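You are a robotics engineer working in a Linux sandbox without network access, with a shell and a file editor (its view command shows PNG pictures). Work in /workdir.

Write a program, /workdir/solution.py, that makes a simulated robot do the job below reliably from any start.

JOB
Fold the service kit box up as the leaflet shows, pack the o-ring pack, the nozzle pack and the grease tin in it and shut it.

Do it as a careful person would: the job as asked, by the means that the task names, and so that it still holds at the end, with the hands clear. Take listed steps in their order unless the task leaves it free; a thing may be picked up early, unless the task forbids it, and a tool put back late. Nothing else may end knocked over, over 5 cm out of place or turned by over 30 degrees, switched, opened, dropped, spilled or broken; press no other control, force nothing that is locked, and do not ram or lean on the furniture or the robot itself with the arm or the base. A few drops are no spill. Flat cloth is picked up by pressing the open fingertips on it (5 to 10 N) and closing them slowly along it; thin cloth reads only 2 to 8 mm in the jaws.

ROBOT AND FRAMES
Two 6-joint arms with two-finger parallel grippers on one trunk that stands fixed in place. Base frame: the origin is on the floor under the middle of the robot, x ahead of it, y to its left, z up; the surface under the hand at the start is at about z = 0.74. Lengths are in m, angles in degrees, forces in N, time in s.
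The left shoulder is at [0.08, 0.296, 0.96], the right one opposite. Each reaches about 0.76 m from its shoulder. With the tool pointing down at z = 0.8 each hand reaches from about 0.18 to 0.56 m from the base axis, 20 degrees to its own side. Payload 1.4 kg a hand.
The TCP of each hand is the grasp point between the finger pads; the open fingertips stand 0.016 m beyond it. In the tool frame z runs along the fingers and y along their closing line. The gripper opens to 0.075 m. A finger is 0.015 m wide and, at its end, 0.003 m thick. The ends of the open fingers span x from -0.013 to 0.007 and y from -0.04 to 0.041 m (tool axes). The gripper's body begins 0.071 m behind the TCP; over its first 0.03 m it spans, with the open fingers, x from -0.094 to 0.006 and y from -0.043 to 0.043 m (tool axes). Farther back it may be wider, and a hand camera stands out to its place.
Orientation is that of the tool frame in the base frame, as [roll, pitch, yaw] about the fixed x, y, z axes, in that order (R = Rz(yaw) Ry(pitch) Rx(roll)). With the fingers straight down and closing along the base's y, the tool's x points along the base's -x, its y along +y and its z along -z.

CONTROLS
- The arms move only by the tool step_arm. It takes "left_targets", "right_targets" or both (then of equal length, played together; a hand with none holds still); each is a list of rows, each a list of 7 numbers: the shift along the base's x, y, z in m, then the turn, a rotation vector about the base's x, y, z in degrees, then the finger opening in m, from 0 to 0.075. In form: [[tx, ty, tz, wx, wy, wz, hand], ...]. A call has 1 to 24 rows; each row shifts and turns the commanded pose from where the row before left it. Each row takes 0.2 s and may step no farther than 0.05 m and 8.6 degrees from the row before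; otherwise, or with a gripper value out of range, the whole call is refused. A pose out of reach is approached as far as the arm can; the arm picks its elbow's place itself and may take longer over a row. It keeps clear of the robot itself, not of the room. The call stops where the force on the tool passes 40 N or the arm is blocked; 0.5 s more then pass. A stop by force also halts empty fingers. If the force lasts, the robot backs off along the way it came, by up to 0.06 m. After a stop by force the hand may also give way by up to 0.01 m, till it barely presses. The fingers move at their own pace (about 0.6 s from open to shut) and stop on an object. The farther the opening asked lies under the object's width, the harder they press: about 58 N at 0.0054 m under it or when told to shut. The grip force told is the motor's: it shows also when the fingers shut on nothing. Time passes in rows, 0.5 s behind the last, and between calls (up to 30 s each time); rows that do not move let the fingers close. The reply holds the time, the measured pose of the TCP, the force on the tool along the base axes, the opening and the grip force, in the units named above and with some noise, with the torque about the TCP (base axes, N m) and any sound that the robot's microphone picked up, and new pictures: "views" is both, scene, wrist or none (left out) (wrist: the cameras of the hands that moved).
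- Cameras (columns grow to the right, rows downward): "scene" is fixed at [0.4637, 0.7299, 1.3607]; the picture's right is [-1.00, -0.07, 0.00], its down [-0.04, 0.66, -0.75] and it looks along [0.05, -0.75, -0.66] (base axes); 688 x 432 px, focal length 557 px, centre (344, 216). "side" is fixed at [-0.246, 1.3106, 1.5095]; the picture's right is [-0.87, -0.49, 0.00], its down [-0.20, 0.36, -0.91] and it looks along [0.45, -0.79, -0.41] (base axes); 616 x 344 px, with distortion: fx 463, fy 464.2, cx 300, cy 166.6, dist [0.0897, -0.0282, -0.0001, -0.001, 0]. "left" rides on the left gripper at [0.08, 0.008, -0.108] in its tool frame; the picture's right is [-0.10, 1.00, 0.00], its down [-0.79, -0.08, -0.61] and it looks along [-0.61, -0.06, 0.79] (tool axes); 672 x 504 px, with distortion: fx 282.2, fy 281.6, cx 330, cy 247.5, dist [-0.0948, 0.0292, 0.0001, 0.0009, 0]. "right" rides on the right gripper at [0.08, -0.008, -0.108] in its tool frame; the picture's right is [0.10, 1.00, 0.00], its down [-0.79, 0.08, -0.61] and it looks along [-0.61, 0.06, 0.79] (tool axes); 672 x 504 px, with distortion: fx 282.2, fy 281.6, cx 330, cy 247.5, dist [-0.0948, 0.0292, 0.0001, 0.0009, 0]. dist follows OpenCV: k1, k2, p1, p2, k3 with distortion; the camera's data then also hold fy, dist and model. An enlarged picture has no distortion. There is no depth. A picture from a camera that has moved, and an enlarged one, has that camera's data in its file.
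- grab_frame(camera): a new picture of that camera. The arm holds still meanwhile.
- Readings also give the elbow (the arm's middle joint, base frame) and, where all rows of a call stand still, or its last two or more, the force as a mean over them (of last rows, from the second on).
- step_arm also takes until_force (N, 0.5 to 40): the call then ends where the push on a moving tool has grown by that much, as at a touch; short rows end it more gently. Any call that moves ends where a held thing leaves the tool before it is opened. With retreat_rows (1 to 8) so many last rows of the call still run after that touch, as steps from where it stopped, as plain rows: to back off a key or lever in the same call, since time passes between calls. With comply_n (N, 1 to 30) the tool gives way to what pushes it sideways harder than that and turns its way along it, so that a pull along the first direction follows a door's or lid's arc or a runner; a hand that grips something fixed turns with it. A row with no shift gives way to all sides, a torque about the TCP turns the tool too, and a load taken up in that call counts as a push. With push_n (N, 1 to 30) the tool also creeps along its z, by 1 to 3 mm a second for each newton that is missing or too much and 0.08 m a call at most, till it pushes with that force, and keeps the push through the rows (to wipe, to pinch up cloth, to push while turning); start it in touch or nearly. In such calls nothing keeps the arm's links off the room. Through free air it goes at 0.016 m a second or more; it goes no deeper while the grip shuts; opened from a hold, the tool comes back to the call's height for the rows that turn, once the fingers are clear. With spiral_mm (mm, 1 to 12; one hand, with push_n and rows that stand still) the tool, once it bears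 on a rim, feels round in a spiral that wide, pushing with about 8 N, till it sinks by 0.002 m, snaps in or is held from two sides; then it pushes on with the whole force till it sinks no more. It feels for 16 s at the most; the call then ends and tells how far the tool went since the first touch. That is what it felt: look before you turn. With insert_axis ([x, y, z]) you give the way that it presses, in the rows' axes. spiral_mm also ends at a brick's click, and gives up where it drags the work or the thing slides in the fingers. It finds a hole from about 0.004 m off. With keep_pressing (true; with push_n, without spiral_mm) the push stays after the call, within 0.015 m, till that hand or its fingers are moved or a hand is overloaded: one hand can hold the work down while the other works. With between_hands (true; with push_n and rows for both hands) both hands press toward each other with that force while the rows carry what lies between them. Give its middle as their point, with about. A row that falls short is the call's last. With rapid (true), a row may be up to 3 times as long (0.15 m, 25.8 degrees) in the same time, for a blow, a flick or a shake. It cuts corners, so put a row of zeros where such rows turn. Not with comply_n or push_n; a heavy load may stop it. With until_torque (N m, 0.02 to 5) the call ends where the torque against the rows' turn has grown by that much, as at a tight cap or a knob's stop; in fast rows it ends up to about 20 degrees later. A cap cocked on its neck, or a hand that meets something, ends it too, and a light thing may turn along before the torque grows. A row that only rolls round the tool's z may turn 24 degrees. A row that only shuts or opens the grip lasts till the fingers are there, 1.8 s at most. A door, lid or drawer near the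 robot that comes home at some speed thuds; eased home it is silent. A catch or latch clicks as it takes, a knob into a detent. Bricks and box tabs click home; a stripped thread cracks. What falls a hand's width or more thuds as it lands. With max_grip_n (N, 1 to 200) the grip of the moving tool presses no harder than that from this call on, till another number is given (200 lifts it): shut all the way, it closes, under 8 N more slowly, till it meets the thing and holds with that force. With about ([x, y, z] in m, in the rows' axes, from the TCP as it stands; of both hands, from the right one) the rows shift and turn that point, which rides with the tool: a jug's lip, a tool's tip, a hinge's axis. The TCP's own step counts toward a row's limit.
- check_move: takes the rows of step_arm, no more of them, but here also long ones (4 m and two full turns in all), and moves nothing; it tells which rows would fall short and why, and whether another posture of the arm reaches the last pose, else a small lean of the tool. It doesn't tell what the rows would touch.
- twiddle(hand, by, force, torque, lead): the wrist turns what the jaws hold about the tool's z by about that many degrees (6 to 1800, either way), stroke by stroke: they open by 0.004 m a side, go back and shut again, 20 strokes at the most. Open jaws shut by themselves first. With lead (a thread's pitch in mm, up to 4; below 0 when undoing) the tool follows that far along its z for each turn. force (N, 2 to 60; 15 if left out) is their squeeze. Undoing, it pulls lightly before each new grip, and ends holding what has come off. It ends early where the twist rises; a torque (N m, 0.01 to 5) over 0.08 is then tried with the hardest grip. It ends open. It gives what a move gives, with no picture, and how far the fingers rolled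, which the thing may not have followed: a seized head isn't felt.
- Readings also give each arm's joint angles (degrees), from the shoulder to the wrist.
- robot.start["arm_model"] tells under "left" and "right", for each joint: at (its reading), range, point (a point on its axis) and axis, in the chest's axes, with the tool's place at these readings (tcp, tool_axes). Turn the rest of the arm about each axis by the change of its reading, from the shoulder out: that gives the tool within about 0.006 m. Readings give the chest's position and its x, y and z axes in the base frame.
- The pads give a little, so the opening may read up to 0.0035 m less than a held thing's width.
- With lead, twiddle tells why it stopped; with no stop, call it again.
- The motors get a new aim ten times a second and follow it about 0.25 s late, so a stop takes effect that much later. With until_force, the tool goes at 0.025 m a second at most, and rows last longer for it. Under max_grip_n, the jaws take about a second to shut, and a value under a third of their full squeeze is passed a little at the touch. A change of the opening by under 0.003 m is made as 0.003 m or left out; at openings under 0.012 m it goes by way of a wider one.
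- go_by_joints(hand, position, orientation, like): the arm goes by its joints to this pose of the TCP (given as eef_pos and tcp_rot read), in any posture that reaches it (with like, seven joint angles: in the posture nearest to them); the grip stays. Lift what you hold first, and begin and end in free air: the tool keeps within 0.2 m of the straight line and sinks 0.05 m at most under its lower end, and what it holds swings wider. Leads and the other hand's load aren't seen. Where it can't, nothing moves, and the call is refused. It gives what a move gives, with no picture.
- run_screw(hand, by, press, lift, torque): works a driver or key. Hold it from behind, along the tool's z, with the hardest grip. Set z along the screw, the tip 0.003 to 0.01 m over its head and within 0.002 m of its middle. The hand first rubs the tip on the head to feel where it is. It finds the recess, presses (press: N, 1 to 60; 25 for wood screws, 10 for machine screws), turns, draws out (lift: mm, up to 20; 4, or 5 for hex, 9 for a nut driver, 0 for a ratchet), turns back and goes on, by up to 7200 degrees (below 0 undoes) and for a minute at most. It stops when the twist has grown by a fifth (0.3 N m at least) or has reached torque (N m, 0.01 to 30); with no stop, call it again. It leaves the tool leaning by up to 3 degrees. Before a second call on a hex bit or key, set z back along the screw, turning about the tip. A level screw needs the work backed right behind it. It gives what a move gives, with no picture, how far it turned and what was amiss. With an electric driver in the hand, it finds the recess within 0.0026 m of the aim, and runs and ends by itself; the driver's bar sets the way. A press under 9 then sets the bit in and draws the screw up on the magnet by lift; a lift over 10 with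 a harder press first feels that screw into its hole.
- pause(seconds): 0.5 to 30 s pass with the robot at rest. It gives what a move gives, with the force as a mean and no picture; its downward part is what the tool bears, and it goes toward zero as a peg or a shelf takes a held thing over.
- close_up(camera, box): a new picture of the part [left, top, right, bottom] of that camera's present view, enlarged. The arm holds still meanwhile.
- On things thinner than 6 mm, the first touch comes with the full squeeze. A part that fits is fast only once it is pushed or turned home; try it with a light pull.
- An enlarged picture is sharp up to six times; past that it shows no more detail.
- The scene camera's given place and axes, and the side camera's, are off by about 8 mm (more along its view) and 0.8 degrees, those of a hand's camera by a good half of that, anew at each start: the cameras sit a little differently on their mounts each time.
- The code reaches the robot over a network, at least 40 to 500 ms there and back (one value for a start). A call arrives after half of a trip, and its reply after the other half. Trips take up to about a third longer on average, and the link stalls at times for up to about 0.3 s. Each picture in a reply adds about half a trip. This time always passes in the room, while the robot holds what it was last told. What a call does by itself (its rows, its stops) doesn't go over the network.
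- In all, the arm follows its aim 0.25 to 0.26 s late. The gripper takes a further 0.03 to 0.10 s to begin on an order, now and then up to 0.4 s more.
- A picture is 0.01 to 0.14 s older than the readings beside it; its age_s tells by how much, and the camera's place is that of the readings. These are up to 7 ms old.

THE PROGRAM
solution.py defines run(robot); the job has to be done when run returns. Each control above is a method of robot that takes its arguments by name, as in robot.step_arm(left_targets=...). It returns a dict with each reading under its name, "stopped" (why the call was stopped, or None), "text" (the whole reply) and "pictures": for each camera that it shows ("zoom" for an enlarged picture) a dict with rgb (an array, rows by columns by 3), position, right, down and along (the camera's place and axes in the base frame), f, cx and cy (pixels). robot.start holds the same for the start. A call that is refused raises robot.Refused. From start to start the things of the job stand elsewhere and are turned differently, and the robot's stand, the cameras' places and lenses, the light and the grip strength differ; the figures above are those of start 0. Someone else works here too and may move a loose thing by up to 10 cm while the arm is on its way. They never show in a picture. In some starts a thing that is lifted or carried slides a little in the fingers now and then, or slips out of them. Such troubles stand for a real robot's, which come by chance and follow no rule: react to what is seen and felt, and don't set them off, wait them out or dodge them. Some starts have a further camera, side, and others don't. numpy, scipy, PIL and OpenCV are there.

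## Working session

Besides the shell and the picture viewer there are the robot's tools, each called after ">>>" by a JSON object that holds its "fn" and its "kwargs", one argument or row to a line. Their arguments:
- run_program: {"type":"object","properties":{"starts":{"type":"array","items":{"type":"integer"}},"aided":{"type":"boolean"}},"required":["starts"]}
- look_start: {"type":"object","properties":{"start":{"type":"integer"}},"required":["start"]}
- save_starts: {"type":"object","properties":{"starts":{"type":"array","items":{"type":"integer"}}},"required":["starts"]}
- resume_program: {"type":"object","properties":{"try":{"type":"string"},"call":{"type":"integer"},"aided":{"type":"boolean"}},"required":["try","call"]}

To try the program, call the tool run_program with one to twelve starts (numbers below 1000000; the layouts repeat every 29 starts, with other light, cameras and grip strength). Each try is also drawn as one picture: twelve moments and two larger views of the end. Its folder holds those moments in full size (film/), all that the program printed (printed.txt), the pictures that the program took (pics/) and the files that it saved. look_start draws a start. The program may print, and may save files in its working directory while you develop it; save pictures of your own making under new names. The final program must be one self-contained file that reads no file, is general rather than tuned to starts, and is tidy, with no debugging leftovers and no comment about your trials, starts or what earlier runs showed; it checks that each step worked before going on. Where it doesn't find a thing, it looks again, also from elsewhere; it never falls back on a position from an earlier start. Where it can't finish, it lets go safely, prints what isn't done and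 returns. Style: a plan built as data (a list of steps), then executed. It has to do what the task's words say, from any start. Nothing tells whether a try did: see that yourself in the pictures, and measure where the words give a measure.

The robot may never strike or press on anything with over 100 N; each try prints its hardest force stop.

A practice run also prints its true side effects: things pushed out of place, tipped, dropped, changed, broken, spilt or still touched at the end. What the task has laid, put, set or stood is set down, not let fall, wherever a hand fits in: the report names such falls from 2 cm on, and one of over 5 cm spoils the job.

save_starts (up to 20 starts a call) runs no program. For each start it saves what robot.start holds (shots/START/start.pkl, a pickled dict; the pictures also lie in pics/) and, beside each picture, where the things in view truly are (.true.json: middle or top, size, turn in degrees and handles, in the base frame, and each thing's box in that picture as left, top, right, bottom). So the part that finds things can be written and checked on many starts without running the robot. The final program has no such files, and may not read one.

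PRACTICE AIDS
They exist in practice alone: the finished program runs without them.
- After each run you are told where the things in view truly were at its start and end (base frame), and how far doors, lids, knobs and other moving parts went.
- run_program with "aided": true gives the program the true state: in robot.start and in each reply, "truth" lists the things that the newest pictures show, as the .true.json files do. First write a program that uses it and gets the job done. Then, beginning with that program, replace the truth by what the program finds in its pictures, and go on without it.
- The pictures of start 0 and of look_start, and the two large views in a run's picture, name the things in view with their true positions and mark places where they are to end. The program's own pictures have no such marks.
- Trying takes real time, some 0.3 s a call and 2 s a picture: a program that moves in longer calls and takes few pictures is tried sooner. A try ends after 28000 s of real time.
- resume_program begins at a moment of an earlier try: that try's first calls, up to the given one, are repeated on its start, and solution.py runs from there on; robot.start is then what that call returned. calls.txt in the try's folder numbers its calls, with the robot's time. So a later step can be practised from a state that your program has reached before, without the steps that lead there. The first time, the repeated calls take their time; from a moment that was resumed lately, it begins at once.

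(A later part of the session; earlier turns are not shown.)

```bash
cd /workdir; cat src/task.py
```

```text
# ---------------------------------------------------------------- handling the things

# Poses of the left hand's fingertips for calibration: place (mm), roll, pitch and yaw.
HIGH_VIEWS = [((-30, 60, 160), 0, 0, 0), ((30, 170, 140), -25, 10, -40), ((-20, 0, 140), 12, 12, 30)]
LOW_VIEWS = [((0, 180, 70), -55, 8, 0), ((0, 110, 70), -30, 5, 0), ((-25, 0, 45), 0, 0, 0), ((-20, 60, 90), 22, 10, 0),
             ((0, 60, 70), 0, 10, -80), ((-80, 30, 60), 0, 28, 0), ((-60, 90, 80), -10, 0, 30)]

# The blank's place for folding; where the card and the hands sweep low over the table, and from
# where nothing can be fetched once the lid stands up (mm).
HOME = pose(None, (.375, 0, TABLE))
WORK_AREA = [np.divide(corners, 1000) for corners in (
    [(170, 140), (610, 135), (670, 70), (670, -70), (605, -165), (545, -215), (345, -295), (170, -295)],
    [(170, 0), (170, 270), (435, 270), (495, 215), (495, 0)],
    [(595, 0), (595, -450), (900, -450), (900, 0)])]


def room(points, areas):
    """The least distance of points from the convex hulls of the areas; below zero inside."""
    hulls = [cv2.convexHull(np.float32(area[:, :2])) for area in areas]
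    return min(-cv2.pointPolygonTest(hull, (float(p[0]), float(p[1])), True) for hull in hulls for p in points)


def clear_of_board(way):
    points = apply(way.T, np.vstack(hand_parts(way.opening)))
    return np.hypot(np.maximum(points[:, 0] - BOARD[:, 0].max(), 0), np.maximum(points[:, 2] - BOARD[:, 2].max(), 0)).min() > .026


class Job(Folder):
    """All that the steps of the plan do and check."""

    def __init__(self, robot):
        super().__init__(Rig(robot), None)
        self.eyes = Eyes(self.rig)
        self.things = [Thing("o-ring pack", (75, 45, 18), dark_blue, (32, 25)),
                       Thing("nozzle pack", (85, 36, 19), yellow, (27, -29)),
                       Thing("grease tin", (47, 47, 18), red, (-46, -2))]
        self.looks, self.tips, self.places = {hand: [] for hand in HANDS}, {hand: [] for hand in HANDS}, []
        self.held = {}
        self.seen, self.trust = dict.fromkeys(HINGES, 0.), 1.

    # Looking and calibrating.

    def find_blank(self):
        self.park(*HANDS)
        for camera in CAMERAS:
            view = self.eyes.take(camera)
            box = search_card([view], Box(pose(None, (.39, 0, TABLE))), .22, 44)
            fit_card([view], box, np.zeros(6), {}, [[.015] * 3 + [.05] * 3], [.015, .01, .006, .003, .002])
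            hits = agreement([view], box)
            if share(hits) > .8 and hits.sum() > 100:
                self.box = box
                return self.survey(HIGH_VIEWS, HOME, .08)
        raise Trouble("no camera shows the blank")

    def survey(self, poses, frame, slack):
        """Calibrate the arms and the cameras on the flat blank, seen from these poses."""
        def seen_from(hand):
            view, arm = self.eyes.aligned(hand, self.box, slack), self.arms[hand]
            return [(arm.q, arm.side, len(self.places), inv(self.box.T) @ view.T)] if view else []

        looks = {hand: seen_from(hand) for hand in HANDS}
        for hand, s in SIGN.items():
            arm = self.arms[hand]
            for (x, y, z), roll, pitch, yaw in poses:
                way = self.way(leaning(s * roll, pitch, s * yaw), (x, s * y, z), OPEN * (z < 50), frame=frame)
                if not arm.reaches(way.T):
                    continue
                self.rig.go(hand, way, speed=.2)
                looks[hand] += seen_from(hand)
                if way.opening:
                    view = self.eyes.take(hand, apply(arm.T, tip_marks(OPEN + .05)))
                    pixels = fingertips_in(view, arm.mount, arm.opening)
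                    self.tips[hand] += [] if pixels is None else [(view, arm.opening, pixels)]
            self.park(hand)
        if min(map(len, looks.values())) <= len(poses) / 2:
            raise Trouble("the hands' cameras show too little of the blank")
        looks = {hand: self.looks[hand] + looks[hand] for hand in HANDS}
        places, misfits = calibrate(self.arms, looks, self.tips, [*self.places, self.box.T])
        self.misfits = misfits
        if np.percentile(misfits, 80) > .002:
            raise Trouble("the views of the blank disagree")
        self.looks, self.places, self.box.T = looks, places, places[-1]
        for hand in HANDS:
            self.rig.go(hand, Way(PARK[hand], 0.))
        self.eyes.register(self.box)

    def look(self, creases={}):
        """Park the hands and see how the card and the things lie now.

        Where the pictures leave doubt, look wider, at all folds, and from elsewhere.
        """
        creases = {name: span for name, span in creases.items() if name not in self.latched}
        folds = {name: creases.get(name, (0, 111)) for name in HINGES
                 if name in creases or self.box.angles[name] > 5 and name not in self.latched}
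        loose = [thing for thing in self.things if thing.T is not None and not thing.packed]
        sights = []
        for margin, sought, shift in ((.05, creases, 0), (.2, folds, 0), (.1, folds, .07)):
            self.park(*HANDS)
            if shift:
                self.rig.move({hand: [Way(PARK[hand], 0.).moved(shift * np.array([-.3, s, .2]))] for hand, s in SIGN.items()})
            views = [self.eyes.take(camera, extent(self.box, margin)) for camera in CAMERAS]
            for thing in loose:
                thing.find(views, thing.T[:3, 3], .12)
            for view in views:
                view.hidden |= silhouette(view, [thing.corners(2) for thing in loose], 2)
            sights.append(follow_card(views, self.box, self.seen, sought))
            if share(sights[-1].hits) > min(.82, self.trust - .05):
                break
        box = max(sights, key=lambda box: share(box.hits))
        if share(box.hits) < .5:
            raise Trouble("the pictures do not show the box clearly")
        self.box, self.seen, self.trust = box, dict(box.angles), share(box.hits)
        for thing in self.things:
            thing.T = self.berth(thing) if thing.packed else thing.T

    def search_table(self, things):
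        """Look for things all over the table: from the parking poses, then from over either side."""
        for y in (None, .33, .12):
            views = [self.eyes.take("scene")]
            for hand, s in SIGN.items():
                if y:
                    self.rig.go(hand, Way(tool_at(leaning(0, 5), np.array([.30, s * y, .96])), 0.), speed=.2)
                views.append(self.eyes.take(hand))
                self.park(hand)
            things = [thing for thing in things if not thing.find(views, np.array([.42, -.02, TABLE]), .42)]
            if not things:
                return
        raise Trouble(f"the {things[0].name} is nowhere to be seen")

    # Moving things.

    def hand_for(self, thing):
        return "left" if thing.T[1, 3] > self.box.T[1, 3] else "right"

    def reaching(self, hand, point, roll=0, push=(0, 0, 0)):
        """Shut fingertips at a point, leaning by a roll, and outward where it is far."""
        out = (point - self.arms[hand].shoulder) * [1, 1, 0]
        tilt = np.clip((np.linalg.norm(out) - .43) * 210, 0, 42)
        R = rotvec(np.cross(unit(out), UP) * np.radians(tilt)) @ leaning(roll)
        return Way(tool_at(R, point), 0., push)

    def slide(self, tracks, force, lean=0):
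        """Press fingertips on the first points of their tracks and draw what lies there along."""
        def ways(part, push=0, pull=0):
            return {hand: [self.reaching(hand, p, -SIGN[hand] * lean, pull * unit(track[-1] - track[0]) - push * UP)
                           for p in track[part]] for hand, track in tracks.items()}

        for hand, (first,) in ways(slice(1)).items():
            self.approach(hand, first.moved(.01 * UP), within=.002)
        self.rig.move(ways(slice(1), 2), .012)
        self.rig.move(ways(slice(1), force), .012)
        self.rig.move(ways(slice(None), force, .4 * force), .05)
        self.rig.move({hand: self.rise(hand, .04) for hand in tracks}, .05)

    def straighten(self):
        """Slide the blank toward its place. The fingertips creep on the card, so they go further."""
        d = difference(self.box.T, HOME)
        travel = np.linalg.norm(d[:3]) + .105 * abs(d[5])
        d *= min(1.08 + .008 / travel, .13 / np.linalg.norm(d[:3]))
        ahead = np.clip(.36 - self.box.T[0, 3], -.01, .05)
        self.slide({hand: [apply(shifted(self.box.T, d * t), (ahead, .105 * s, CARD)) for t in np.linspace(0, 1, 6)]
                    for hand, s in SIGN.items()}, 11, 20)

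    def others(self, thing):
        return [other.corners() for other in self.things if other is not thing]

    def sweep(self):
        """The area that the blank covers on its way to its working place."""
        return [np.vstack([outline_points(self.box), outline_points(Box(HOME))])]

    def grasps(self, thing, point):
        """The ways to take a thing from above if it lies at a point, the least turned first."""
        yaws = np.arange(-90, 91, 15) if thing.round else (yaw_of(thing.T) + 90) % 180 + np.array([-270, -90, 90])
        return [Way(tool_at(leaning(0, 0, yaw), point + .005 * UP), min(thing.size[1] + .024, OPEN))
                for yaw in sorted(yaws, key=abs) if abs(yaw) < 130]

    def grasp_for(self, hand, thing):
        """The best way to take a thing from above, if there is one."""
        card = outline_points(self.box)

        def merit(way):
            fingers = apply(way.T, block((-20, 7), np.array([-1, 1]) * (way.opening * 500 + 5), 0))
            return min(room(fingers, self.others(thing)), beside_hand(way, card), .012)

        for way in sorted(self.grasps(thing, thing.T[:3, 3]), key=merit, reverse=True):
            if self.arms[hand].reaches(way.T, way.moved(.07 * UP).T) and clear_of_board(way) and beside_hand(way, card) > 0:
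                return way

    def draw_near(self, hand, thing):
        """Draw a thing that cannot be taken where it lies to where it can."""
        start, card = thing.T[:3, 3], outline_points(self.box)
        ends = block(np.arange(min(start[0] * 1000 + 60, 380), 540, 15), np.arange(-335, 255, 15), TABLE * 1000)
        ends = ends[np.abs(np.linalg.norm((ends - self.arms[hand].shoulder)[:, :2], axis=1) - .36) < .08]

        def merit(end):
            free = min(room(np.linspace(start, end, 6)[2:], [*self.others(thing), card]), .055)
            return 3 * free + 5 * min(max(beside_hand(way, card) for way in self.grasps(thing, end)), .02) - np.linalg.norm(end - start)

        end = max(ends, key=merit)
        near = beside_hand(self.reaching(hand, start + thing.size[2] * UP), card) < .01
        self.slide({hand: np.linspace(start, end, 6) + thing.size[2] * UP}, 5, 25 * near)
        thing.T = pose(thing.T[:3, :3], end)

    def pick(self, thing):
        """Take a thing up and tell the hand; a thing that first had to be drawn nearer gives None."""
        hand = self.hand_for(thing)
        for _ in range(4):
            seen, grasp = thing.T[:3, 3], self.grasp_for(hand, thing)
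            over = grasp.moved(.06 * UP) if grasp else self.reaching(hand, seen + .08 * UP)
            self.approach(hand, over, self.headroom(hand), .003)
            if not thing.find([self.eyes.take(hand)], seen, .12):
                self.park(hand)
                self.search_table([thing])
                return None
            if np.linalg.norm(thing.T[:3, 3] - seen) < .012:
                break
        grasp = self.grasp_for(hand, thing)
        if grasp is None:
            return self.draw_near(hand, thing)
        self.approach(hand, grasp.moved(.025 * UP), .06, .005)
        self.rig.reach(hand, grasp, speed=.06, within=.002)
        self.rig.grip(hand, 0., max_grip_n=25)
        self.held[hand] = thing
        self.check_hold(hand)
        thing.T = self.arms[hand].T @ inv(grasp.T) @ thing.T
        return hand

    def check_hold(self, hand):
        thing = self.held[hand]
        if abs(self.arms[hand].opening - thing.size[1] + .001) > .005:
            raise Trouble(f"the {thing.name} is not held properly")

    def put(self, hand, target, height):
        """Carry the held thing to a pose and set it down there."""
        thing, arm = self.held[hand], self.arms[hand]
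        hold = inv(thing.T) @ arm.T
        askew = yaw_of(hold @ pose(DOWN))
        there = Way(target @ pose(rz(-askew if thing.round else 180 * round(askew / 180))) @ hold, 0.)
        self.approach(hand, there.moved(min(height - .005, .058) * UP), height, .003)
        self.check_hold(hand)
        self.rig.go(hand, there.moved(.015 * UP), speed=.06)
        self.rig.reach(hand, there, speed=.04, within=.0015)
        thing.T = target
        self.release(hand)

    def release(self, hand):
        self.rig.grip(hand, min(self.held.pop(hand).size[1] + .009, OPEN), max_grip_n=200)

    def set_aside(self, areas):
        """Move the first thing that lies in any of these areas to a free spot."""
        thing = self.in_the_way(areas)[0]
        hand = self.pick(thing)
        if hand:
            spots = block(np.arange(385, 540, 10), np.arange(185, 256, 10) if hand == "left" else np.arange(-335, -200, 10), 740)
            spots = spots[np.linalg.norm((spots - self.arms[hand].shoulder)[:, :2], axis=1) < .468]
            outline = thing.corners() @ thing.T[:3, :3] - thing.T[:3, 3] @ thing.T[:3, :3]
            spot = max(spots, key=lambda p: 3 * min(room(outline + p, [*areas, *self.others(thing)]), .02)
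                       + min(room(outline + p, WORK_AREA), .015) - .02 * p[0] - .1 * abs(p[1]))
            self.put(hand, pose(None, spot), .035)
            thing.aside = spot

    def in_the_way(self, areas):
        """The things in these areas, except those for which there is no better spot."""
        return [thing for thing in self.things if not thing.packed and room(thing.corners(), areas) < .004
                and np.linalg.norm(thing.T[:3, 3] - thing.aside) > .015]

    def withdraw(self):
        """Set down what is held, let go of the card, and park."""
        with suppress(*self.rig.troubles):
            self.rig.ease()
        for hand, arm in self.arms.items():
            with suppress(*self.rig.troubles):
                if hand in self.held and arm.opening > .01:
                    self.rig.go(hand, Way(arm.T, 0.).moved((TABLE + .005 - apply(arm.T, TIP)[2]) * UP), until_force=8)
            with suppress(*self.rig.troubles):
                if hand in self.held:
                    self.release(hand)
                elif apply(arm.T, TIP)[2] < TABLE + .19:
                    self.rig.back_off(hand)
        for hand in HANDS * 2:
            with suppress(*self.rig.troubles):
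                self.park(hand)

    def berth(self, thing):
        return self.frame @ pose(None, (*np.divide(thing.berth, 1000), CARD - .001))

    def pack(self, thing):
        hand, berth = self.pick(thing), self.berth(thing)
        if hand:
            self.put(hand, berth, self.headroom(hand))
            self.rig.go(hand, *self.rise(hand, .07))
            thing.packed = thing.find([self.eyes.take(hand)], berth[:3, 3], .015)

    def locked(self):
        angles = self.box.angles
        return angles["front wall"] > 82 and angles["wall top"] + angles["inner wall"] > 168

    def front_is_lifted(self):
        return self.box.at(-163.8, 0, 0, "inner wall")[2] - self.box.T[2, 3] > .0115

    def is_shut(self, within):
        """Whether the tuck is in and the lid is level within so many degrees."""
        angles = self.box.angles
        return angles["back wall"] > 80 and angles["back wall"] + angles["lid"] > 180 - within and angles["tuck"] > 45

    def lies_at(self, T, within=.012, turn=4):
        d = difference(self.box.T, T)
        return np.linalg.norm(d[:3]) < within and abs(np.degrees(d[5])) < turn


# ---------------------------------------------------------------- the plan

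# creases: those that the step bends, with the angles to look for them at; None if there is nothing to look at.
# needs: steps whose results have to hold before this one is tried.
Step = namedtuple("Step", "name act done creases needs tries", defaults=({}, (), 5))


def plan(job):
    def bend(name, act, crease, low, high, creases, *needs):
        return Step(name, act, lambda: low <= job.box.angles[crease] <= high, creases, needs)

    def place(name, act, x, y, within=.016, turn=4, yaw=-90):
        turned = pose(rz(yaw), (x, y, TABLE))
        return Step(name, partial(act, turned), partial(job.lies_at, turned, within, turn), {}, [room])

    def clear(name, areas):
        return Step(name, lambda: job.set_aside(areas()), lambda: not job.in_the_way(areas()), {}, (), 10)

    front = {"front wall": (0, 96), "wall top": (0, 96)}
    back = {"back wall": (0, 96)}
    way = clear("clear the blank's way", job.sweep)
    room = clear("make room for folding", lambda: WORK_AREA)
    flat = Step("lay the blank straight again", job.straighten, partial(job.lies_at, HOME, .025, 8), {}, [way])
    home = Step("put the blank back", partial(job.turn_box, HOME), partial(job.lies_at, HOME, .03, 9), {}, [room])
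    turned = place("turn the front to the left again", job.turn_box, .385, .045, .025, 7)
    between = place("bring the box between the hands", job.shift_tray, .36, .025)
    ears = [bend(f"fold the {hand} {end} ear in", partial(job.fold_ear, hand, end), f"{hand} {end} ear", 76, 106,
                 {f"{hand} {end} ear": (0, 135)}, home, room) for hand in HANDS for end in ENDS]
    wings = [
        bend("raise the back wall and fold the left wing", partial(job.fold_wing, "left"), "left wing", 80, 104,
             back | {"left wing": (0, 120)}, room, place("bring the left wing within reach", job.shift_tray, .365, .12)),
        bend("fold the right wing", partial(job.fold_wing, "right"), "right wing", 80, 104,
             back | {"right wing": (0, 120)}, room, place("bring the right wing within reach", job.shift_tray, .403, .14, .012, 3, -84))]
    tuck = bend("fold the tuck", job.bend_tuck, "tuck", 48, 95,
                back | {"tuck": (0, 96)}, room, place("bring the tuck within reach", job.shift_tray, .38, .11))
    packing = [Step(f"pack the {thing.name}", partial(job.pack, thing), partial(getattr, thing, "packed"), {}, [between], 7)
               for thing in job.things]
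    lid = back | {"lid": (0, 96), "tuck": (-12, 102)}
    opened = bend("open the lid again", job.open_lid, "lid", -15, 36, lid, between)
    shut = Step("shut the box", job.shut, partial(job.is_shut, 16), lid, [opened, tuck, between])
    return [
        Step("find the blank", job.find_blank, lambda: len(job.places) > 0, None),
        Step("find the things to pack", partial(job.search_table, job.things),
             lambda: all(thing.T is not None for thing in job.things), None),
        Step("lay the blank straight", job.straighten, partial(job.lies_at, HOME), {}, [way], 8),
        Step("calibrate close to the blank", lambda: job.survey(LOW_VIEWS, job.box.T, .01), lambda: len(job.places) > 1,
             {}, [flat, room]),
        bend("lift the right side", job.lift_right_side, "right side", 6, 110, {"right side": (0, 45)}, flat, room),
        bend("lift the left side", job.lift_left_side, "left side", 6, 110, {"right side": (0, 111), "left side": (0, 45)}, room),
        *[bend(f"stand the {hand} side up", partial(job.stand_side, hand), f"{hand} side", 76, 100,
               {f"{hand} side": (0, 111)}, room) for hand in ("right", "left")],
        *ears,
        place("turn the front to the left", job.turn_box, .385, .045),
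        Step("lift the front wall", job.lift_front, job.front_is_lifted, dict.fromkeys(front, (0, 45)), [turned, room]),
        bend("bend the front wall's top", job.roll_front, "wall top", 45, 110, front, turned, room),
        Step("lock the front wall", job.lock_front, job.locked, front | {"inner wall": (0, 111)}, [turned, room]),
        *wings,
        tuck,
        *packing,
        shut,
        Step("press the lid home", job.press_lid, partial(job.is_shut, 3), lid, [shut], 3),
    ]


def first_to_do(step):
    return next((first_to_do(need) for need in step.needs if not need.done()), step)


def attempt(job, name, act):
    try:
        act()
    except job.rig.troubles as trouble:
        print(f"Trouble while trying to {name}: {trouble}")
        job.withdraw()
        return False
    return True


def carry_out(job, goal):
    """Work on a step, and on what it needs, till the pictures show it done."""
    tries = Counter()
    while not goal.done():
        step = first_to_do(goal)
        tries[step.name] += 1
        if tries[step.name] > step.tries:
            raise Trouble(f"cannot {step.name}")
        attempt(job, step.name, step.act)
        if step.creases is not None and not any(attempt(job, "look", partial(job.look, step.creases)) for _ in range(2)):
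            raise Trouble("cannot see the box")


def run(robot):
    job = Job(robot)
    steps = plan(job)
    try:
        while steps:
            carry_out(job, steps[0])
            steps.pop(0)
        print("The box is folded, packed and shut.")
    except job.rig.troubles as trouble:
        job.withdraw()
        print(f"Giving up: {trouble}. Not done: " + "; ".join(step.name for step in steps))
```

View /workdir/runs/105_start39/film.png

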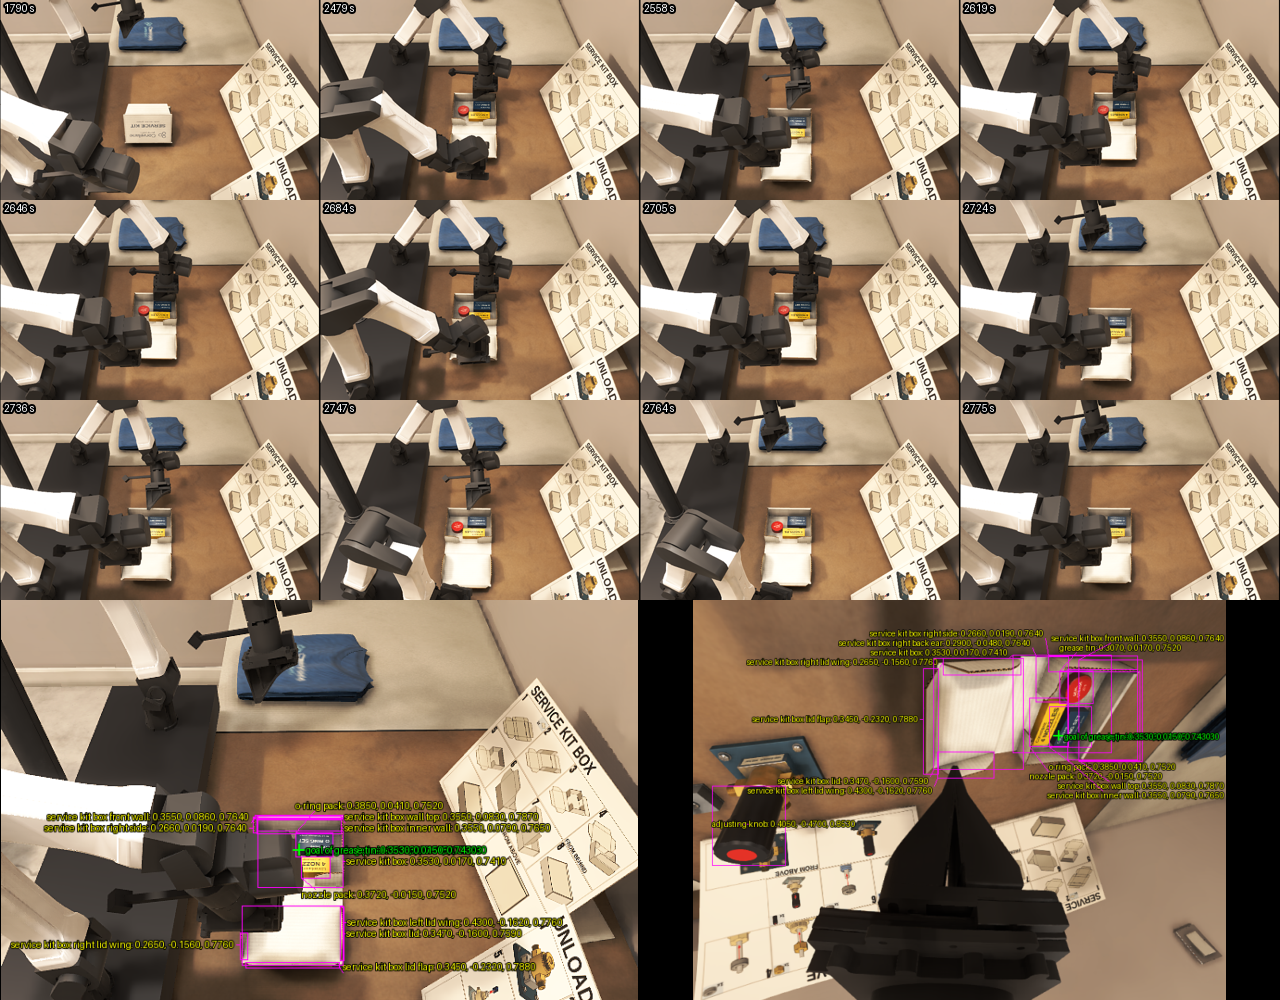

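```bash
cd /workdir; sed -n 45,275p src/work.py
```

```text
        ways = self.rise(hand, height)
        if np.linalg.norm(difference(ways[-1].T, way.T)[3:]) > 2.5:
            ways.append(Way(pose(DOWN, ways[-1].T[:3, 3])))
        self.rig.go(hand, *ways, way.moved(UP * max(TABLE + height - apply(way.T, TIP)[2], 0)), speed=.2)
        self.rig.reach(hand, way, speed=.08, within=within)

    def park(self, *hands):
        """Take hands up and aside to where their cameras see the box, with the fingers shut."""
        hands = [hand for hand in hands if np.linalg.norm(difference(self.arms[hand].T, PARK[hand])) > .02]
        if hands:
            over = {hand: self.rise(hand, .11) for hand in hands}
            self.rig.move({hand: [*over[hand], Way(PARK[hand], 0.)] for hand in hands}, .2)
        for hand in hands:
            if not self.arms[hand].aim_known:
                self.rig.reset(hand, Way(PARK[hand]).moved(np.array([.01, 0, -.015])).T)
                self.rig.go(hand, Way(PARK[hand], 0.))

    def hold(self, hand, x, y, lean=30, force=18, opening=.07):
        """Pin the card to the table with both fingertips, one behind the other."""
        R = leaning(-SIGN[hand] * lean, 0, -SIGN[hand] * 90)
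        touch = 3 + 6.5 * sind(lean)
        self.approach(hand, self.way(R, (x, y, touch + 9), opening), within=.002)
        self.rig.go(hand, self.way(R, (x, y, touch - 2), opening), self.way(R, (x, y, touch), opening, push=-force * UP), speed=.02)

    def pin(self, hand, x, y, lean=25, force=18, top=3):
        """Pin the card to the table with the shut fingers."""
        R = leaning(-SIGN[hand] * lean, 5)
        self.approach(hand, self.way(R, (x, y, top + 10), 0.), within=.002)
        self.rig.go(hand, self.way(R, (x, y, top - 1), 0.),
                    self.way(R, (x, y, top + 1), 0., push=force * np.array([0, -.18 * SIGN[hand], -1])), speed=.02)

    def pinch(self, hand):
        self.rig.grip(hand, 0.)
        if self.arms[hand].opening < .0008:
            raise Trouble(f"the {hand} hand has missed the card")

    def carry(self, hand, target, lift=.006):
        """Take the box, which this hand grips, to another place on the table."""
        arm, middle = self.arms[hand], pose(None, (.058, 0, 0))
        grip = inv(self.box.T @ middle) @ arm.T
        d = difference(self.box.T @ middle, target @ middle)
        ways = [Way(shifted(self.box.T @ middle, d * t) @ grip, arm.grip) for t in np.linspace(0, 1, 10)]
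        self.rig.go(hand, *[way.moved(UP * lift) for way in ways], speed=.08)
        self.rig.follow(hand, [ways[-1].moved(UP * lift)], within=.003, most=(3, 3, 2))
        self.rig.go(hand, ways[-1], speed=.04)
        self.box.T = arm.T @ inv(middle @ grip)
        self.box.T = pose(rz(yaw_of(self.box.T)), (*self.box.T[:2, 3], TABLE))

    def let_go(self, hand):
        self.rig.go(hand, *self.rise(hand, apply(self.arms[hand].T, TIP)[2] - TABLE + .018), speed=.04)

    # The sides. A flap that lies flat gives a finger no way under it. So it is pinned, and the
    # rest of the blank is tilted about its crease, after which it stands up a little.

    def lift_edge(self, hand, hinge, span):
        """Lift an edge on this hand's side with a fingertip, about a crease that is pinned.

        Each lift leaves the edge a little higher, so that the finger has a better hold for the next.
        """
        s = SIGN[hand]

        def on_edge(angle, push, out=0, up=0, press=0):
            R = leaning(s * (.52 * angle - 10), .25 * angle)
            point = (0, s * (hinge + span * cosd(angle) + out), span * sind(angle) + up)
            return self.way(R, point, .036, s, (0, -s * push * cosd(angle), -push * sind(angle) - press))

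        for top, seconds in ((15, .5), (28, .5), (50, 8)):
            self.approach(hand, on_edge(0, 0, 6, 8), .03 if top > 15 else .075, .002)
            self.rig.go(hand, on_edge(0, 0, 6), on_edge(0, 0, 6, press=7), speed=.02)
            self.rig.go(hand, on_edge(0, 3, press=5), on_edge(0, 6.5, press=3), speed=.02)
            self.rig.go(hand, *[on_edge(a, 6.5) for a in np.linspace(0, top, 11)[1:]], speed=.07)
            self.wait(seconds)
            self.rig.go(hand, *[on_edge(a, 4) for a in np.linspace(top, 15, 8)], on_edge(10, 0), on_edge(10, 0, 15, 1), speed=.07)

    def flap_frame(self, hand, flap, angles, still="floor"):
        """Frame on a flap's crease that runs with the base's axes if the flap lies flat on this hand's side."""
        point, axis = hinge_line(flap)
        x = SIGN[hand] * axis
        return self.box.bent(angles, still).frames()[flap] @ pose(np.c_[x, np.cross(UP, x), UP], point)

    def on_flap(self, hand, flap, angles, radius, pitch=0, opening=0., press=0, still="floor", along=0, push=(0, 0, 0)):
        """Waypoint in line with a flap, the card being bent to these angles."""
        s = SIGN[hand]
        return self.way(leaning(-s * 90, pitch), (along, s * radius, 0), opening, 0, push - press * UP,
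                        self.flap_frame(hand, flap, angles, still))

    def on_side(self, hand, *args, **more):
        return self.on_flap(hand, hand + " side", *args, **more)

    def swing_side(self, hand, end, radius, pitch=0, press=0):
        start = self.box.angles[hand + " side"]
        angles = np.linspace(start, end, int(abs(end - start) / 9) + 2)[1:]
        self.rig.go(hand, *[self.on_side(hand, {hand + " side": a}, radius, pitch, 0., press) for a in angles], speed=.08)
        self.box.angles[hand + " side"] = end

    def take_flap(self, hand, flap, width, crease):
        """Slide a finger under a flap that stands up a little on a crease, and grip it."""
        s, opening = SIGN[hand], .014
        slope = max(38, self.box.angles[crease])
        R = leaning(s * (slope - 90))
        edge = apply(inv(self.frame) @ self.flap_frame(hand, flap, {}), (0, s * width / 1000, 0)) * 1000 - [0, 0, 1.5]
        depth = min((edge[2] + 1.5 - 4) / sind(slope) + 2, 20)
        under = edge + R[:, 2] * depth
        under[2] = max(under[2] - 2, 4)
        self.approach(hand, self.way(R, (0, edge[1] + s * 8, max(edge[2] - 3.5, 4)), opening, s))
        self.rig.go(hand, self.way(R, under, opening, s), speed=.02)
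        self.rig.go(hand, self.on_flap(hand, flap, {crease: slope}, width - depth, 0, opening), speed=.03)
        self.pinch(hand)
        self.box.angles[crease] = slope
        return width - depth

    def take_side(self, hand):
        """Grip a side, and raise it if it hardly stands up. Tells how far from its crease it is held."""
        side = hand + " side"
        if self.box.angles[side] > 35:
            self.approach(hand, self.on_side(hand, {}, 60, 0, .026), within=.003)
            self.rig.reach(hand, self.on_side(hand, {}, 20, 0, .026), speed=.05)
            self.pinch(hand)
            return 20
        radius = self.take_flap(hand, side, 45.3, side)
        self.swing_side(hand, 105, radius, 0, 2)
        self.swing_side(hand, 50, radius)
        return radius

    def lift_right_side(self):
        self.hold("right", 0, -112, 20)
        self.lift_edge("left", -86.5, 218.3)
        self.let_go("right")
        self.box.angles["right side"] = 10

    def lift_left_side(self):
        radius = self.take_side("right")
        self.swing_side("right", 50, radius)
        self.hold("left", 0, 112, 20)
        self.tilt_by_side("right", radius)
        self.box.angles["left side"] = 12
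        self.park("left")
        self.set_side("right")

    def stand_side(self, hand):
        self.take_side(hand)
        self.set_side(hand)

    def tilt_by_side(self, hand, radius):
        """Tilt the blank by the side that this hand grips, while the other side is pinned."""
        far = OTHER[hand] + " side"
        up = [self.on_side(hand, {far: a, hand + " side": 50 - .4 * a}, radius, 0, still=far) for a in range(0, 57, 7)]
        self.rig.go(hand, *up[1:], speed=.08)
        self.wait(8)
        self.rig.go(hand, *up[:1:-1], speed=.08)
        self.let_go(OTHER[hand])
        self.rig.go(hand, up[0], speed=.08)

    def set_side(self, hand):
        """Bend a raised side well over, so that it springs back to upright."""
        radius, pitch = 22, 33
        self.rig.grip(hand, .016)
        self.rig.reach(hand, self.on_side(hand, {}, radius, pitch, .016))
        self.rig.grip(hand, 0.)
        self.swing_side(hand, 141, radius, pitch, 3)
        self.wait(20)
        self.swing_side(hand, 83, radius, pitch)
        self.rig.grip(hand, .02)
        self.rig.go(hand, self.on_side(hand, {}, 60, pitch, .02))

    # The ears. A fresh crease is stiffer than the side's folded one, so it is first bent in the
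    # grip; then the ear is swept round and pinched toward the side.

    def crease_ear(self, hand, end):
        s, e, ear = SIGN[hand], ENDS[end], f"{hand} {end} ear"

        def on_ear(angle, side, opening=0., height=26):
            frame = self.box.bent({ear: angle, hand + " side": side}).frames()[ear]
            return self.way(leaning(-s * 90, 13 * e), (e * 98, s * (86.5 + height), 1.5), opening, frame=frame)

        angle, side = self.box.angles[ear], self.box.angles[hand + " side"]
        self.approach(hand, on_ear(angle, side, .024), within=.002)
        self.rig.grip(hand, 0.)
        self.rig.go(hand, *[on_ear(a, 88) for a in np.linspace(angle, 68, 8)[1:]], on_ear(55, 88), on_ear(42, 86), speed=.08)
        self.rig.grip(hand, .02)
        self.box.angles[ear] = 32

    def set_ear(self, hand, end, over):
        s, e, ear = SIGN[hand], ENDS[end], f"{hand} {end} ear"
        hinge = np.array([e * 65.7, s * 86.5])
        finger = np.array([(x, -s * y, z - 16) for z, flare, thick in FINGER_SECTIONS for x in (flare, 6.5) for y in (0, thick)])
        finger = np.vstack([np.linspace(a, b, 8) for a, b in zip(finger, finger[4:])])

        def behind(angle, push=0, clear=0):
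            def by(angles, values):
                return np.interp(angle, angles, values)

            R = leaning(0, 12 if e > 0 else by((50, 100), (-13, 0)))
            along, ahead = np.array([e * cosd(angle), -s * sind(angle)]), np.array([-e * sind(angle), -s * cosd(angle)])
            corners = finger @ R.T
            front = (corners[corners[:, 2] < 16, :2] @ ahead).max()
            point = hinge + along * by((90, 130), (40, 33 + 3 * e)) - ahead * (1.5 + front + clear)
            gap = by((70, 105), (104, 88.5)) - s * point[1]
            return self.way(R, (*point, 27), gap / 1000, -s, (*ahead * push * by((40, 70, 100, 130), (0, 1, 1, 0)), 0))

        angle = self.box.angles[ear]
        self.approach(hand, behind(angle, clear=12), within=.002)
        self.rig.go(hand, *[behind(a, 1) for a in np.linspace(angle, over, 13)], speed=.04)
        self.wait(15)
        self.rig.go(hand, *[behind(a) for a in np.linspace(over, 78, 9)[1:]], speed=.05)
        self.box.angles[ear] = 92

    def fold_ear(self, hand, end):
        angle = self.box.angles[f"{hand} {end} ear"]
        self.hold(OTHER[hand], 60 if end == "front" else -12, -55 * SIGN[hand], opening=.06)
        if angle < 22:
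            self.crease_ear(hand, end)
        self.set_ear(hand, end, 155 if angle < 55 else 165)
        self.rig.go(hand, *self.rise(hand, .1))
        self.let_go(OTHER[hand])

    # The front, with the box turned so that it lies to the left.

    def turn_box(self, target):
        """Carry the box by its left side, which gives, so that the floor stays a little behind."""
        radius = self.take_side("left")
        self.swing_side("left", 100, radius)
        self.carry("left", target @ pose(None, (0, .013, 0)))
        self.rig.grip("left", .026)
        self.box.T = target
        self.box.angles["left side"] = 84

    def lift_front(self):
        self.pin("right", 0, 0, 35)
        self.lift_edge("left", 69.1, 94.7)
        self.box.angles["front wall"] = 13
```

```bash
cd /workdir; cat tmp/d5.py; cat exp/x8.py; grep -n "^ *8[0-2][0-9] \|^ *87[0-9] " runs/105_start39/calls.txt | head -50; head -5 runs/105_start39/calls.txt; grep -h "look.*BW" runs/095_start3[024]/log.txt | cut -c1-150 | head -40
```

```text
from dry2 import *
job=main(.375,quiet=True) if not os.path.exists('/workdir/tmp/job5.pkl') else None
dry.check=check2; dry.SKIP=False
for bw,l,t in ((50,54,28),(48,40,58),(52,52,70)):
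    job.box.T=pose(rz(-90),(.36,.025,TABLE)); job.box.angles|={'back wall':bw,'lid':l,'tuck':t}
    for name,act in (('open',job.open_lid),('shift',lambda:job.shift_tray(pose(rz(-90),(.38,.11,TABLE)))),('tuck',job.bend_tuck))[:1+2*(t<48)]:
        try: act(); job.park(*HANDS)
        except Trouble as e: print('TROUBLE',e); job.park(*HANDS)
        dry.rep(None,None,f'{bw} {l} {t} {name}')
_mv=Rig.move; ON=[None]; LAST=[0]
WATCH=dict(method='shut',angles=('lid','tuck','back wall'),hands=HANDS,finger={'left':0,'right':1},cam='scene',step=3.5)
def line(job,force=False):
    W=WATCH; r=job.rig.robot; r.fresh={}; r.grab_frame(camera=W['cam']); p=true_place(job); ta=truth_angles(r.fresh.values())
    out=(' '.join(f'{h[0]}{job.tip(h,W["finger"][h]).round()}'+(f'F{(job.frame[:3,:3].T@load_of(job.arms[h])).round()[1:]} o{job.arms[h].opening*1000:.0f}' if len(W['hands'])==1 else '') for h in W['hands']),' '.join(f'{abbr(k)}={ta[k]:.0f}' for k in W['angles'] if k in ta),f'b{((p[0]-job.box.T[:3,3])*1000).round()} {p[1]:.0f} t{p[2]}' if p else '')
    key=np.r_[job.tip('left'),job.tip('right'),[ta.get(k,0) for k in W['angles']]]
    out+=(' '.join(f'{job.arms[h].force.round()}' for h in HANDS),)*W.get('forces',0)
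    if force or np.abs(key-LAST[0]).max()>W['step']: print(r.n,*out); LAST[0]=key
def mv(rig,paths,*a,**k):
    _mv(rig,paths,*a,**k)
    if ON[0]: line(ON[0])
Rig.move=mv
def watch(method,**more):
    WATCH.update(more); inner=getattr(Job,method)
    def outer(job,*a):
        ON[0]=job
        try: inner(job,*a)
        except Trouble as e: print('Trouble',e)
        finally: ON[0]=None
        raise SystemExit
    setattr(Job,method,outer)
_run=run
def run(robot):
    try: _run(robot)
    except SystemExit: pass
800:800 1709.9 s step_arm
801:801 1711.2 s step_arm
802:802 1712.5 s step_arm
803:803 1713.8 s step_arm
804:804 1715.0 s step_arm
805:805 1716.6 s step_arm
806:806 1717.8 s step_arm
807:807 1719.3 s step_arm
808:808 1721.0 s step_arm
809:809 1722.5 s step_arm
810:810 1724.0 s step_arm
811:811 1725.3 s step_arm
812:812 1727.6 s step_arm
813:813 1729.1 s step_arm
814:814 1730.5 s step_arm
815:815 1731.8 s step_arm
816:816 1733.3 s step_arm
817:817 1734.8 s step_arm
818:818 1736.3 s step_arm
819:819 1737.9 s step_arm
820:820 1739.4 s step_arm
821:821 1740.9 s step_arm
822:822 1742.4 s step_arm
823:823 1744.0 s step_arm
824:824 1745.5 s step_arm
825:825 1747.2 s step_arm
826:826 1749.2 s step_arm
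827:827 1751.7 s step_arm
828:828 1755.6 s step_arm
829:829 1756.0 s close_up
870:870 1892.0 s grab_frame
871:871 1894.3 s step_arm
872:872 1894.6 s grab_frame
873:873 1898.9 s step_arm
874:874 1899.3 s grab_frame
875:875 1899.8 s close_up
876:876 1900.4 s close_up
877:877 1901.0 s close_up
878:878 1906.5 s step_arm
879:879 1906.9 s grab_frame
1 3.5 s step_arm
2 4.5 s go_by_joints
3 5.8 s step_arm
4 7.0 s go_by_joints
5 8.4 s step_arm
  look559 cpu2.1 t1154 trust0.82 box[366.1 120.3] -90.4 FW=91 WT=87 IW=93 BW=31 LS=89 LFE=81 LBE=88 LW=87 RS=89 RFE=96 RBE=89 || off[ -1.1 -13.3] -1.9
  look573 cpu0.6 t1177 trust0.83 box[404.4 141.5] -83.4 FW=90 WT=87 IW=93 BW=31 LS=89 LFE=81 LBE=88 LW=87 RS=89 RFE=96 RBE=89 || off[ -0.4 -15.5] -2.1
  look598 cpu2.6 t1240 trust0.82 box[403.  141.7] -84.0 FW=91 WT=88 IW=93 BW=32 LS=89 LFE=81 LBE=88 LW=87 RS=89 RFE=96 RBE=90 RW=88 || off[ -1.  -14.7
  look609 cpu0.7 t1259 trust0.84 box[382.3 111. ] -90.1 FW=90 WT=88 IW=93 BW=32 LS=89 LFE=82 LBE=88 LW=87 RS=89 RFE=96 RBE=89 RW=88 || off[ -1.3 -13. 
  look629 cpu2.1 t1303 trust0.82 box[381.2 111.4] -90.4 FW=90 WT=88 IW=93 BW=33 T=58 LS=89 LFE=82 LBE=88 LW=87 RS=89 RFE=96 RBE=88 RW=88 || off[ -2.2 
  look642 cpu0.6 t1325 trust0.79 box[360.9  26.4] -89.4 FW=90 WT=88 IW=93 BW=32 T=58 LS=89 LFE=82 LBE=88 LW=89 RS=89 RFE=96 RBE=89 RW=88 || off[ -3.9 
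  look668 cpu0.6 t1360 trust0.82 box[362.   31.5] -88.3 FW=90 WT=87 IW=93 BW=32 T=59 LS=89 LFE=82 LBE=88 LW=87 RS=89 RFE=96 RBE=89 RW=88 || off[ -4.  
  look682 cpu0.5 t1376 trust0.80 box[361.7  31.6] -88.2 FW=90 WT=87 IW=93 BW=32 T=59 LS=88 LFE=82 LBE=88 LW=87 RS=89 RFE=96 RBE=89 RW=88 || off[ -3.7 
  look697 cpu0.6 t1399 trust0.79 box[361.9  31.1] -88.3 FW=90 WT=87 IW=93 BW=32 T=58 LS=89 LFE=82 LBE=88 LW=89 RS=89 RFE=96 RBE=89 RW=88 || off[ -3.9 
  look723 cpu0.5 t1438 trust0.79 box[361.9  31.5] -88.4 FW=90 WT=87 IW=92 BW=32 T=58 LS=89 LFE=82 LBE=88 LW=89 RS=89 RFE=96 RBE=88 RW=87 || off[ -3.9 
  look749 cpu0.5 t1476 trust0.80 box[361.8  31.1] -88.4 FW=90 WT=86 IW=92 BW=32 T=58 LS=89 LFE=82 LBE=84 LW=89 RS=89 RFE=96 RBE=89 RW=88 || off[ -3.8 
  look803x3 cpu46.2 t1584 trust0.72 box[362.8  37. ] -88.0 FW=92 WT=87 IW=92 BW=87 L=95 T=86 LS=93 LFE=88 LBE=85 LW=89 RS=89 RFE=100 RBE=89 RW=88 || o
  look568 cpu2.2 t1166 trust0.87 box[364.7 118. ] -90.4 FW=90 WT=86 IW=93 BW=32 LS=89 LFE=97 LBE=88 LW=87 RS=89 RFE=90 RBE=88 || off[-6.7 -0. ] -0.2 t
  look582 cpu0.6 t1188 trust0.89 box[401.6 139.4] -84.4 FW=90 WT=86 IW=93 BW=31 LS=89 LFE=97 LBE=88 LW=87 RS=89 RFE=90 RBE=89 || off[-6.6 -0.4] -0.5 t
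  look604 cpu2.2 t1248 trust0.89 box[398.7 139.2] -84.9 FW=90 WT=87 IW=93 BW=33 LS=89 LFE=97 LBE=88 LW=87 RS=89 RFE=90 RBE=90 RW=88 || off[-6.7 -0.2] 
  look619 cpu0.7 t1272 trust0.89 box[380.2 111.4] -89.6 FW=90 WT=87 IW=93 BW=32 LS=89 LFE=97 LBE=88 LW=87 RS=89 RFE=90 RBE=89 RW=88 || off[-6.2 -0.4] 
  look644 cpu2.0 t1322 trust0.88 box[378.5 113.4] -90.2 FW=90 WT=87 IW=93 BW=32 T=59 LS=89 LFE=97 LBE=88 LW=87 RS=89 RFE=90 RBE=89 RW=88 || off[-6.5 -
  look658 cpu0.6 t1344 trust0.84 box[358.7  24.5] -89.9 FW=90 WT=87 IW=93 BW=31 T=59 LS=89 LFE=97 LBE=88 LW=87 RS=89 RFE=90 RBE=88 RW=88 || off[-6.7 -
  look684 cpu0.7 t1380 trust0.85 box[358.6  26.8] -89.4 FW=89 WT=86 IW=93 BW=31 T=59 LS=88 LFE=97 LBE=88 LW=88 RS=89 RFE=90 RBE=89 RW=88 || off[-6.6 -
  look708 cpu0.5 t1415 trust0.83 box[358.9  26.6] -89.5 FW=90 WT=86 IW=93 BW=31 T=59 LS=89 LFE=97 LBE=88 LW=87 RS=89 RFE=90 RBE=88 RW=88 || off[-6.9 -
  look728 cpu0.5 t1446 trust0.83 box[358.7  26.7] -89.5 FW=90 WT=86 IW=93 BW=30 T=59 LS=89 LFE=97 LBE=88 LW=87 RS=89 RFE=90 RBE=88 RW=88 || off[-6.7 -
  look782x3 cpu54.4 t1533 trust0.78 box[359.2  28. ] -89.3 FW=91 WT=86 IW=93 BW=89 L=96 T=86 LS=95 LFE=90 LBE=90 LW=87 RS=89 RFE=89 RBE=89 RW=86 || of
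  look554 cpu2.2 t1076 trust0.87 box[363.2 122.4] -90.4 FW=90 WT=86 IW=93 BW=31 LS=88 LFE=94 LBE=87 LW=87 RS=89 RFE=92 RBE=89 || off[2.8 0.6] -0.2 tru
  look569 cpu0.7 t1098 trust0.91 box[404.7 139.6] -83.7 FW=90 WT=86 IW=93 BW=31 LS=88 LFE=94 LBE=87 LW=87 RS=89 RFE=92 RBE=89 || off[3.3 0.4] 0.1 true
  look595 cpu2.1 t1160 trust0.89 box[405.7 138.6] -84.1 FW=90 WT=86 IW=93 BW=33 LS=88 LFE=94 LBE=87 LW=87 RS=89 RFE=92 RBE=89 RW=88 || off[3.3 0.4] -0
  look608 cpu0.6 t1180 trust0.89 box[380.4 110.9] -90.1 FW=90 WT=85 IW=93 BW=32 LS=88 LFE=94 LBE=87 LW=88 RS=89 RFE=92 RBE=89 RW=88 || off[3.6 0.1] 0.
  look633 cpu2.3 t1227 trust0.88 box[379.2 110.8] -90.4 FW=90 WT=85 IW=92 BW=32 T=59 LS=88 LFE=94 LBE=87 LW=88 RS=89 RFE=92 RBE=89 RW=88 || off[2.8 0.
  look649 cpu0.7 t1250 trust0.85 box[362.2  27.5] -89.8 FW=89 WT=85 IW=92 BW=32 T=60 LS=88 LFE=94 LBE=87 LW=88 RS=89 RFE=92 RBE=89 RW=87 || off[2.8 0.
  look677 cpu0.6 t1285 trust0.84 box[365.9  29.3] -89.4 FW=89 WT=85 IW=92 BW=31 T=60 LS=88 LFE=94 LBE=87 LW=88 RS=89 RFE=92 RBE=89 RW=87 || off[ 3.1 -
  look705 cpu0.5 t1323 trust0.84 box[366.  29.] -89.4 FW=90 WT=85 IW=92 BW=31 T=60 LS=88 LFE=94 LBE=87 LW=88 RS=89 RFE=92 RBE=89 RW=87 || off[ 3. -0.]
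  look737 cpu0.5 t1364 trust0.83 box[365.9  28.9] -89.5 FW=90 WT=85 IW=92 BW=31 T=60 LS=89 LFE=94 LBE=87 LW=88 RS=89 RFE=92 RBE=88 RW=87 || off[3.1 0.
  look785x2 cpu10.5 t1432 trust0.79 box[365.3  31.7] -89.1 FW=90 WT=85 IW=92 BW=88 L=95 T=86 LS=94 LFE=98 LBE=88 LW=88 RS=90 RFE=92 RBE=89 RW=87 || of
```

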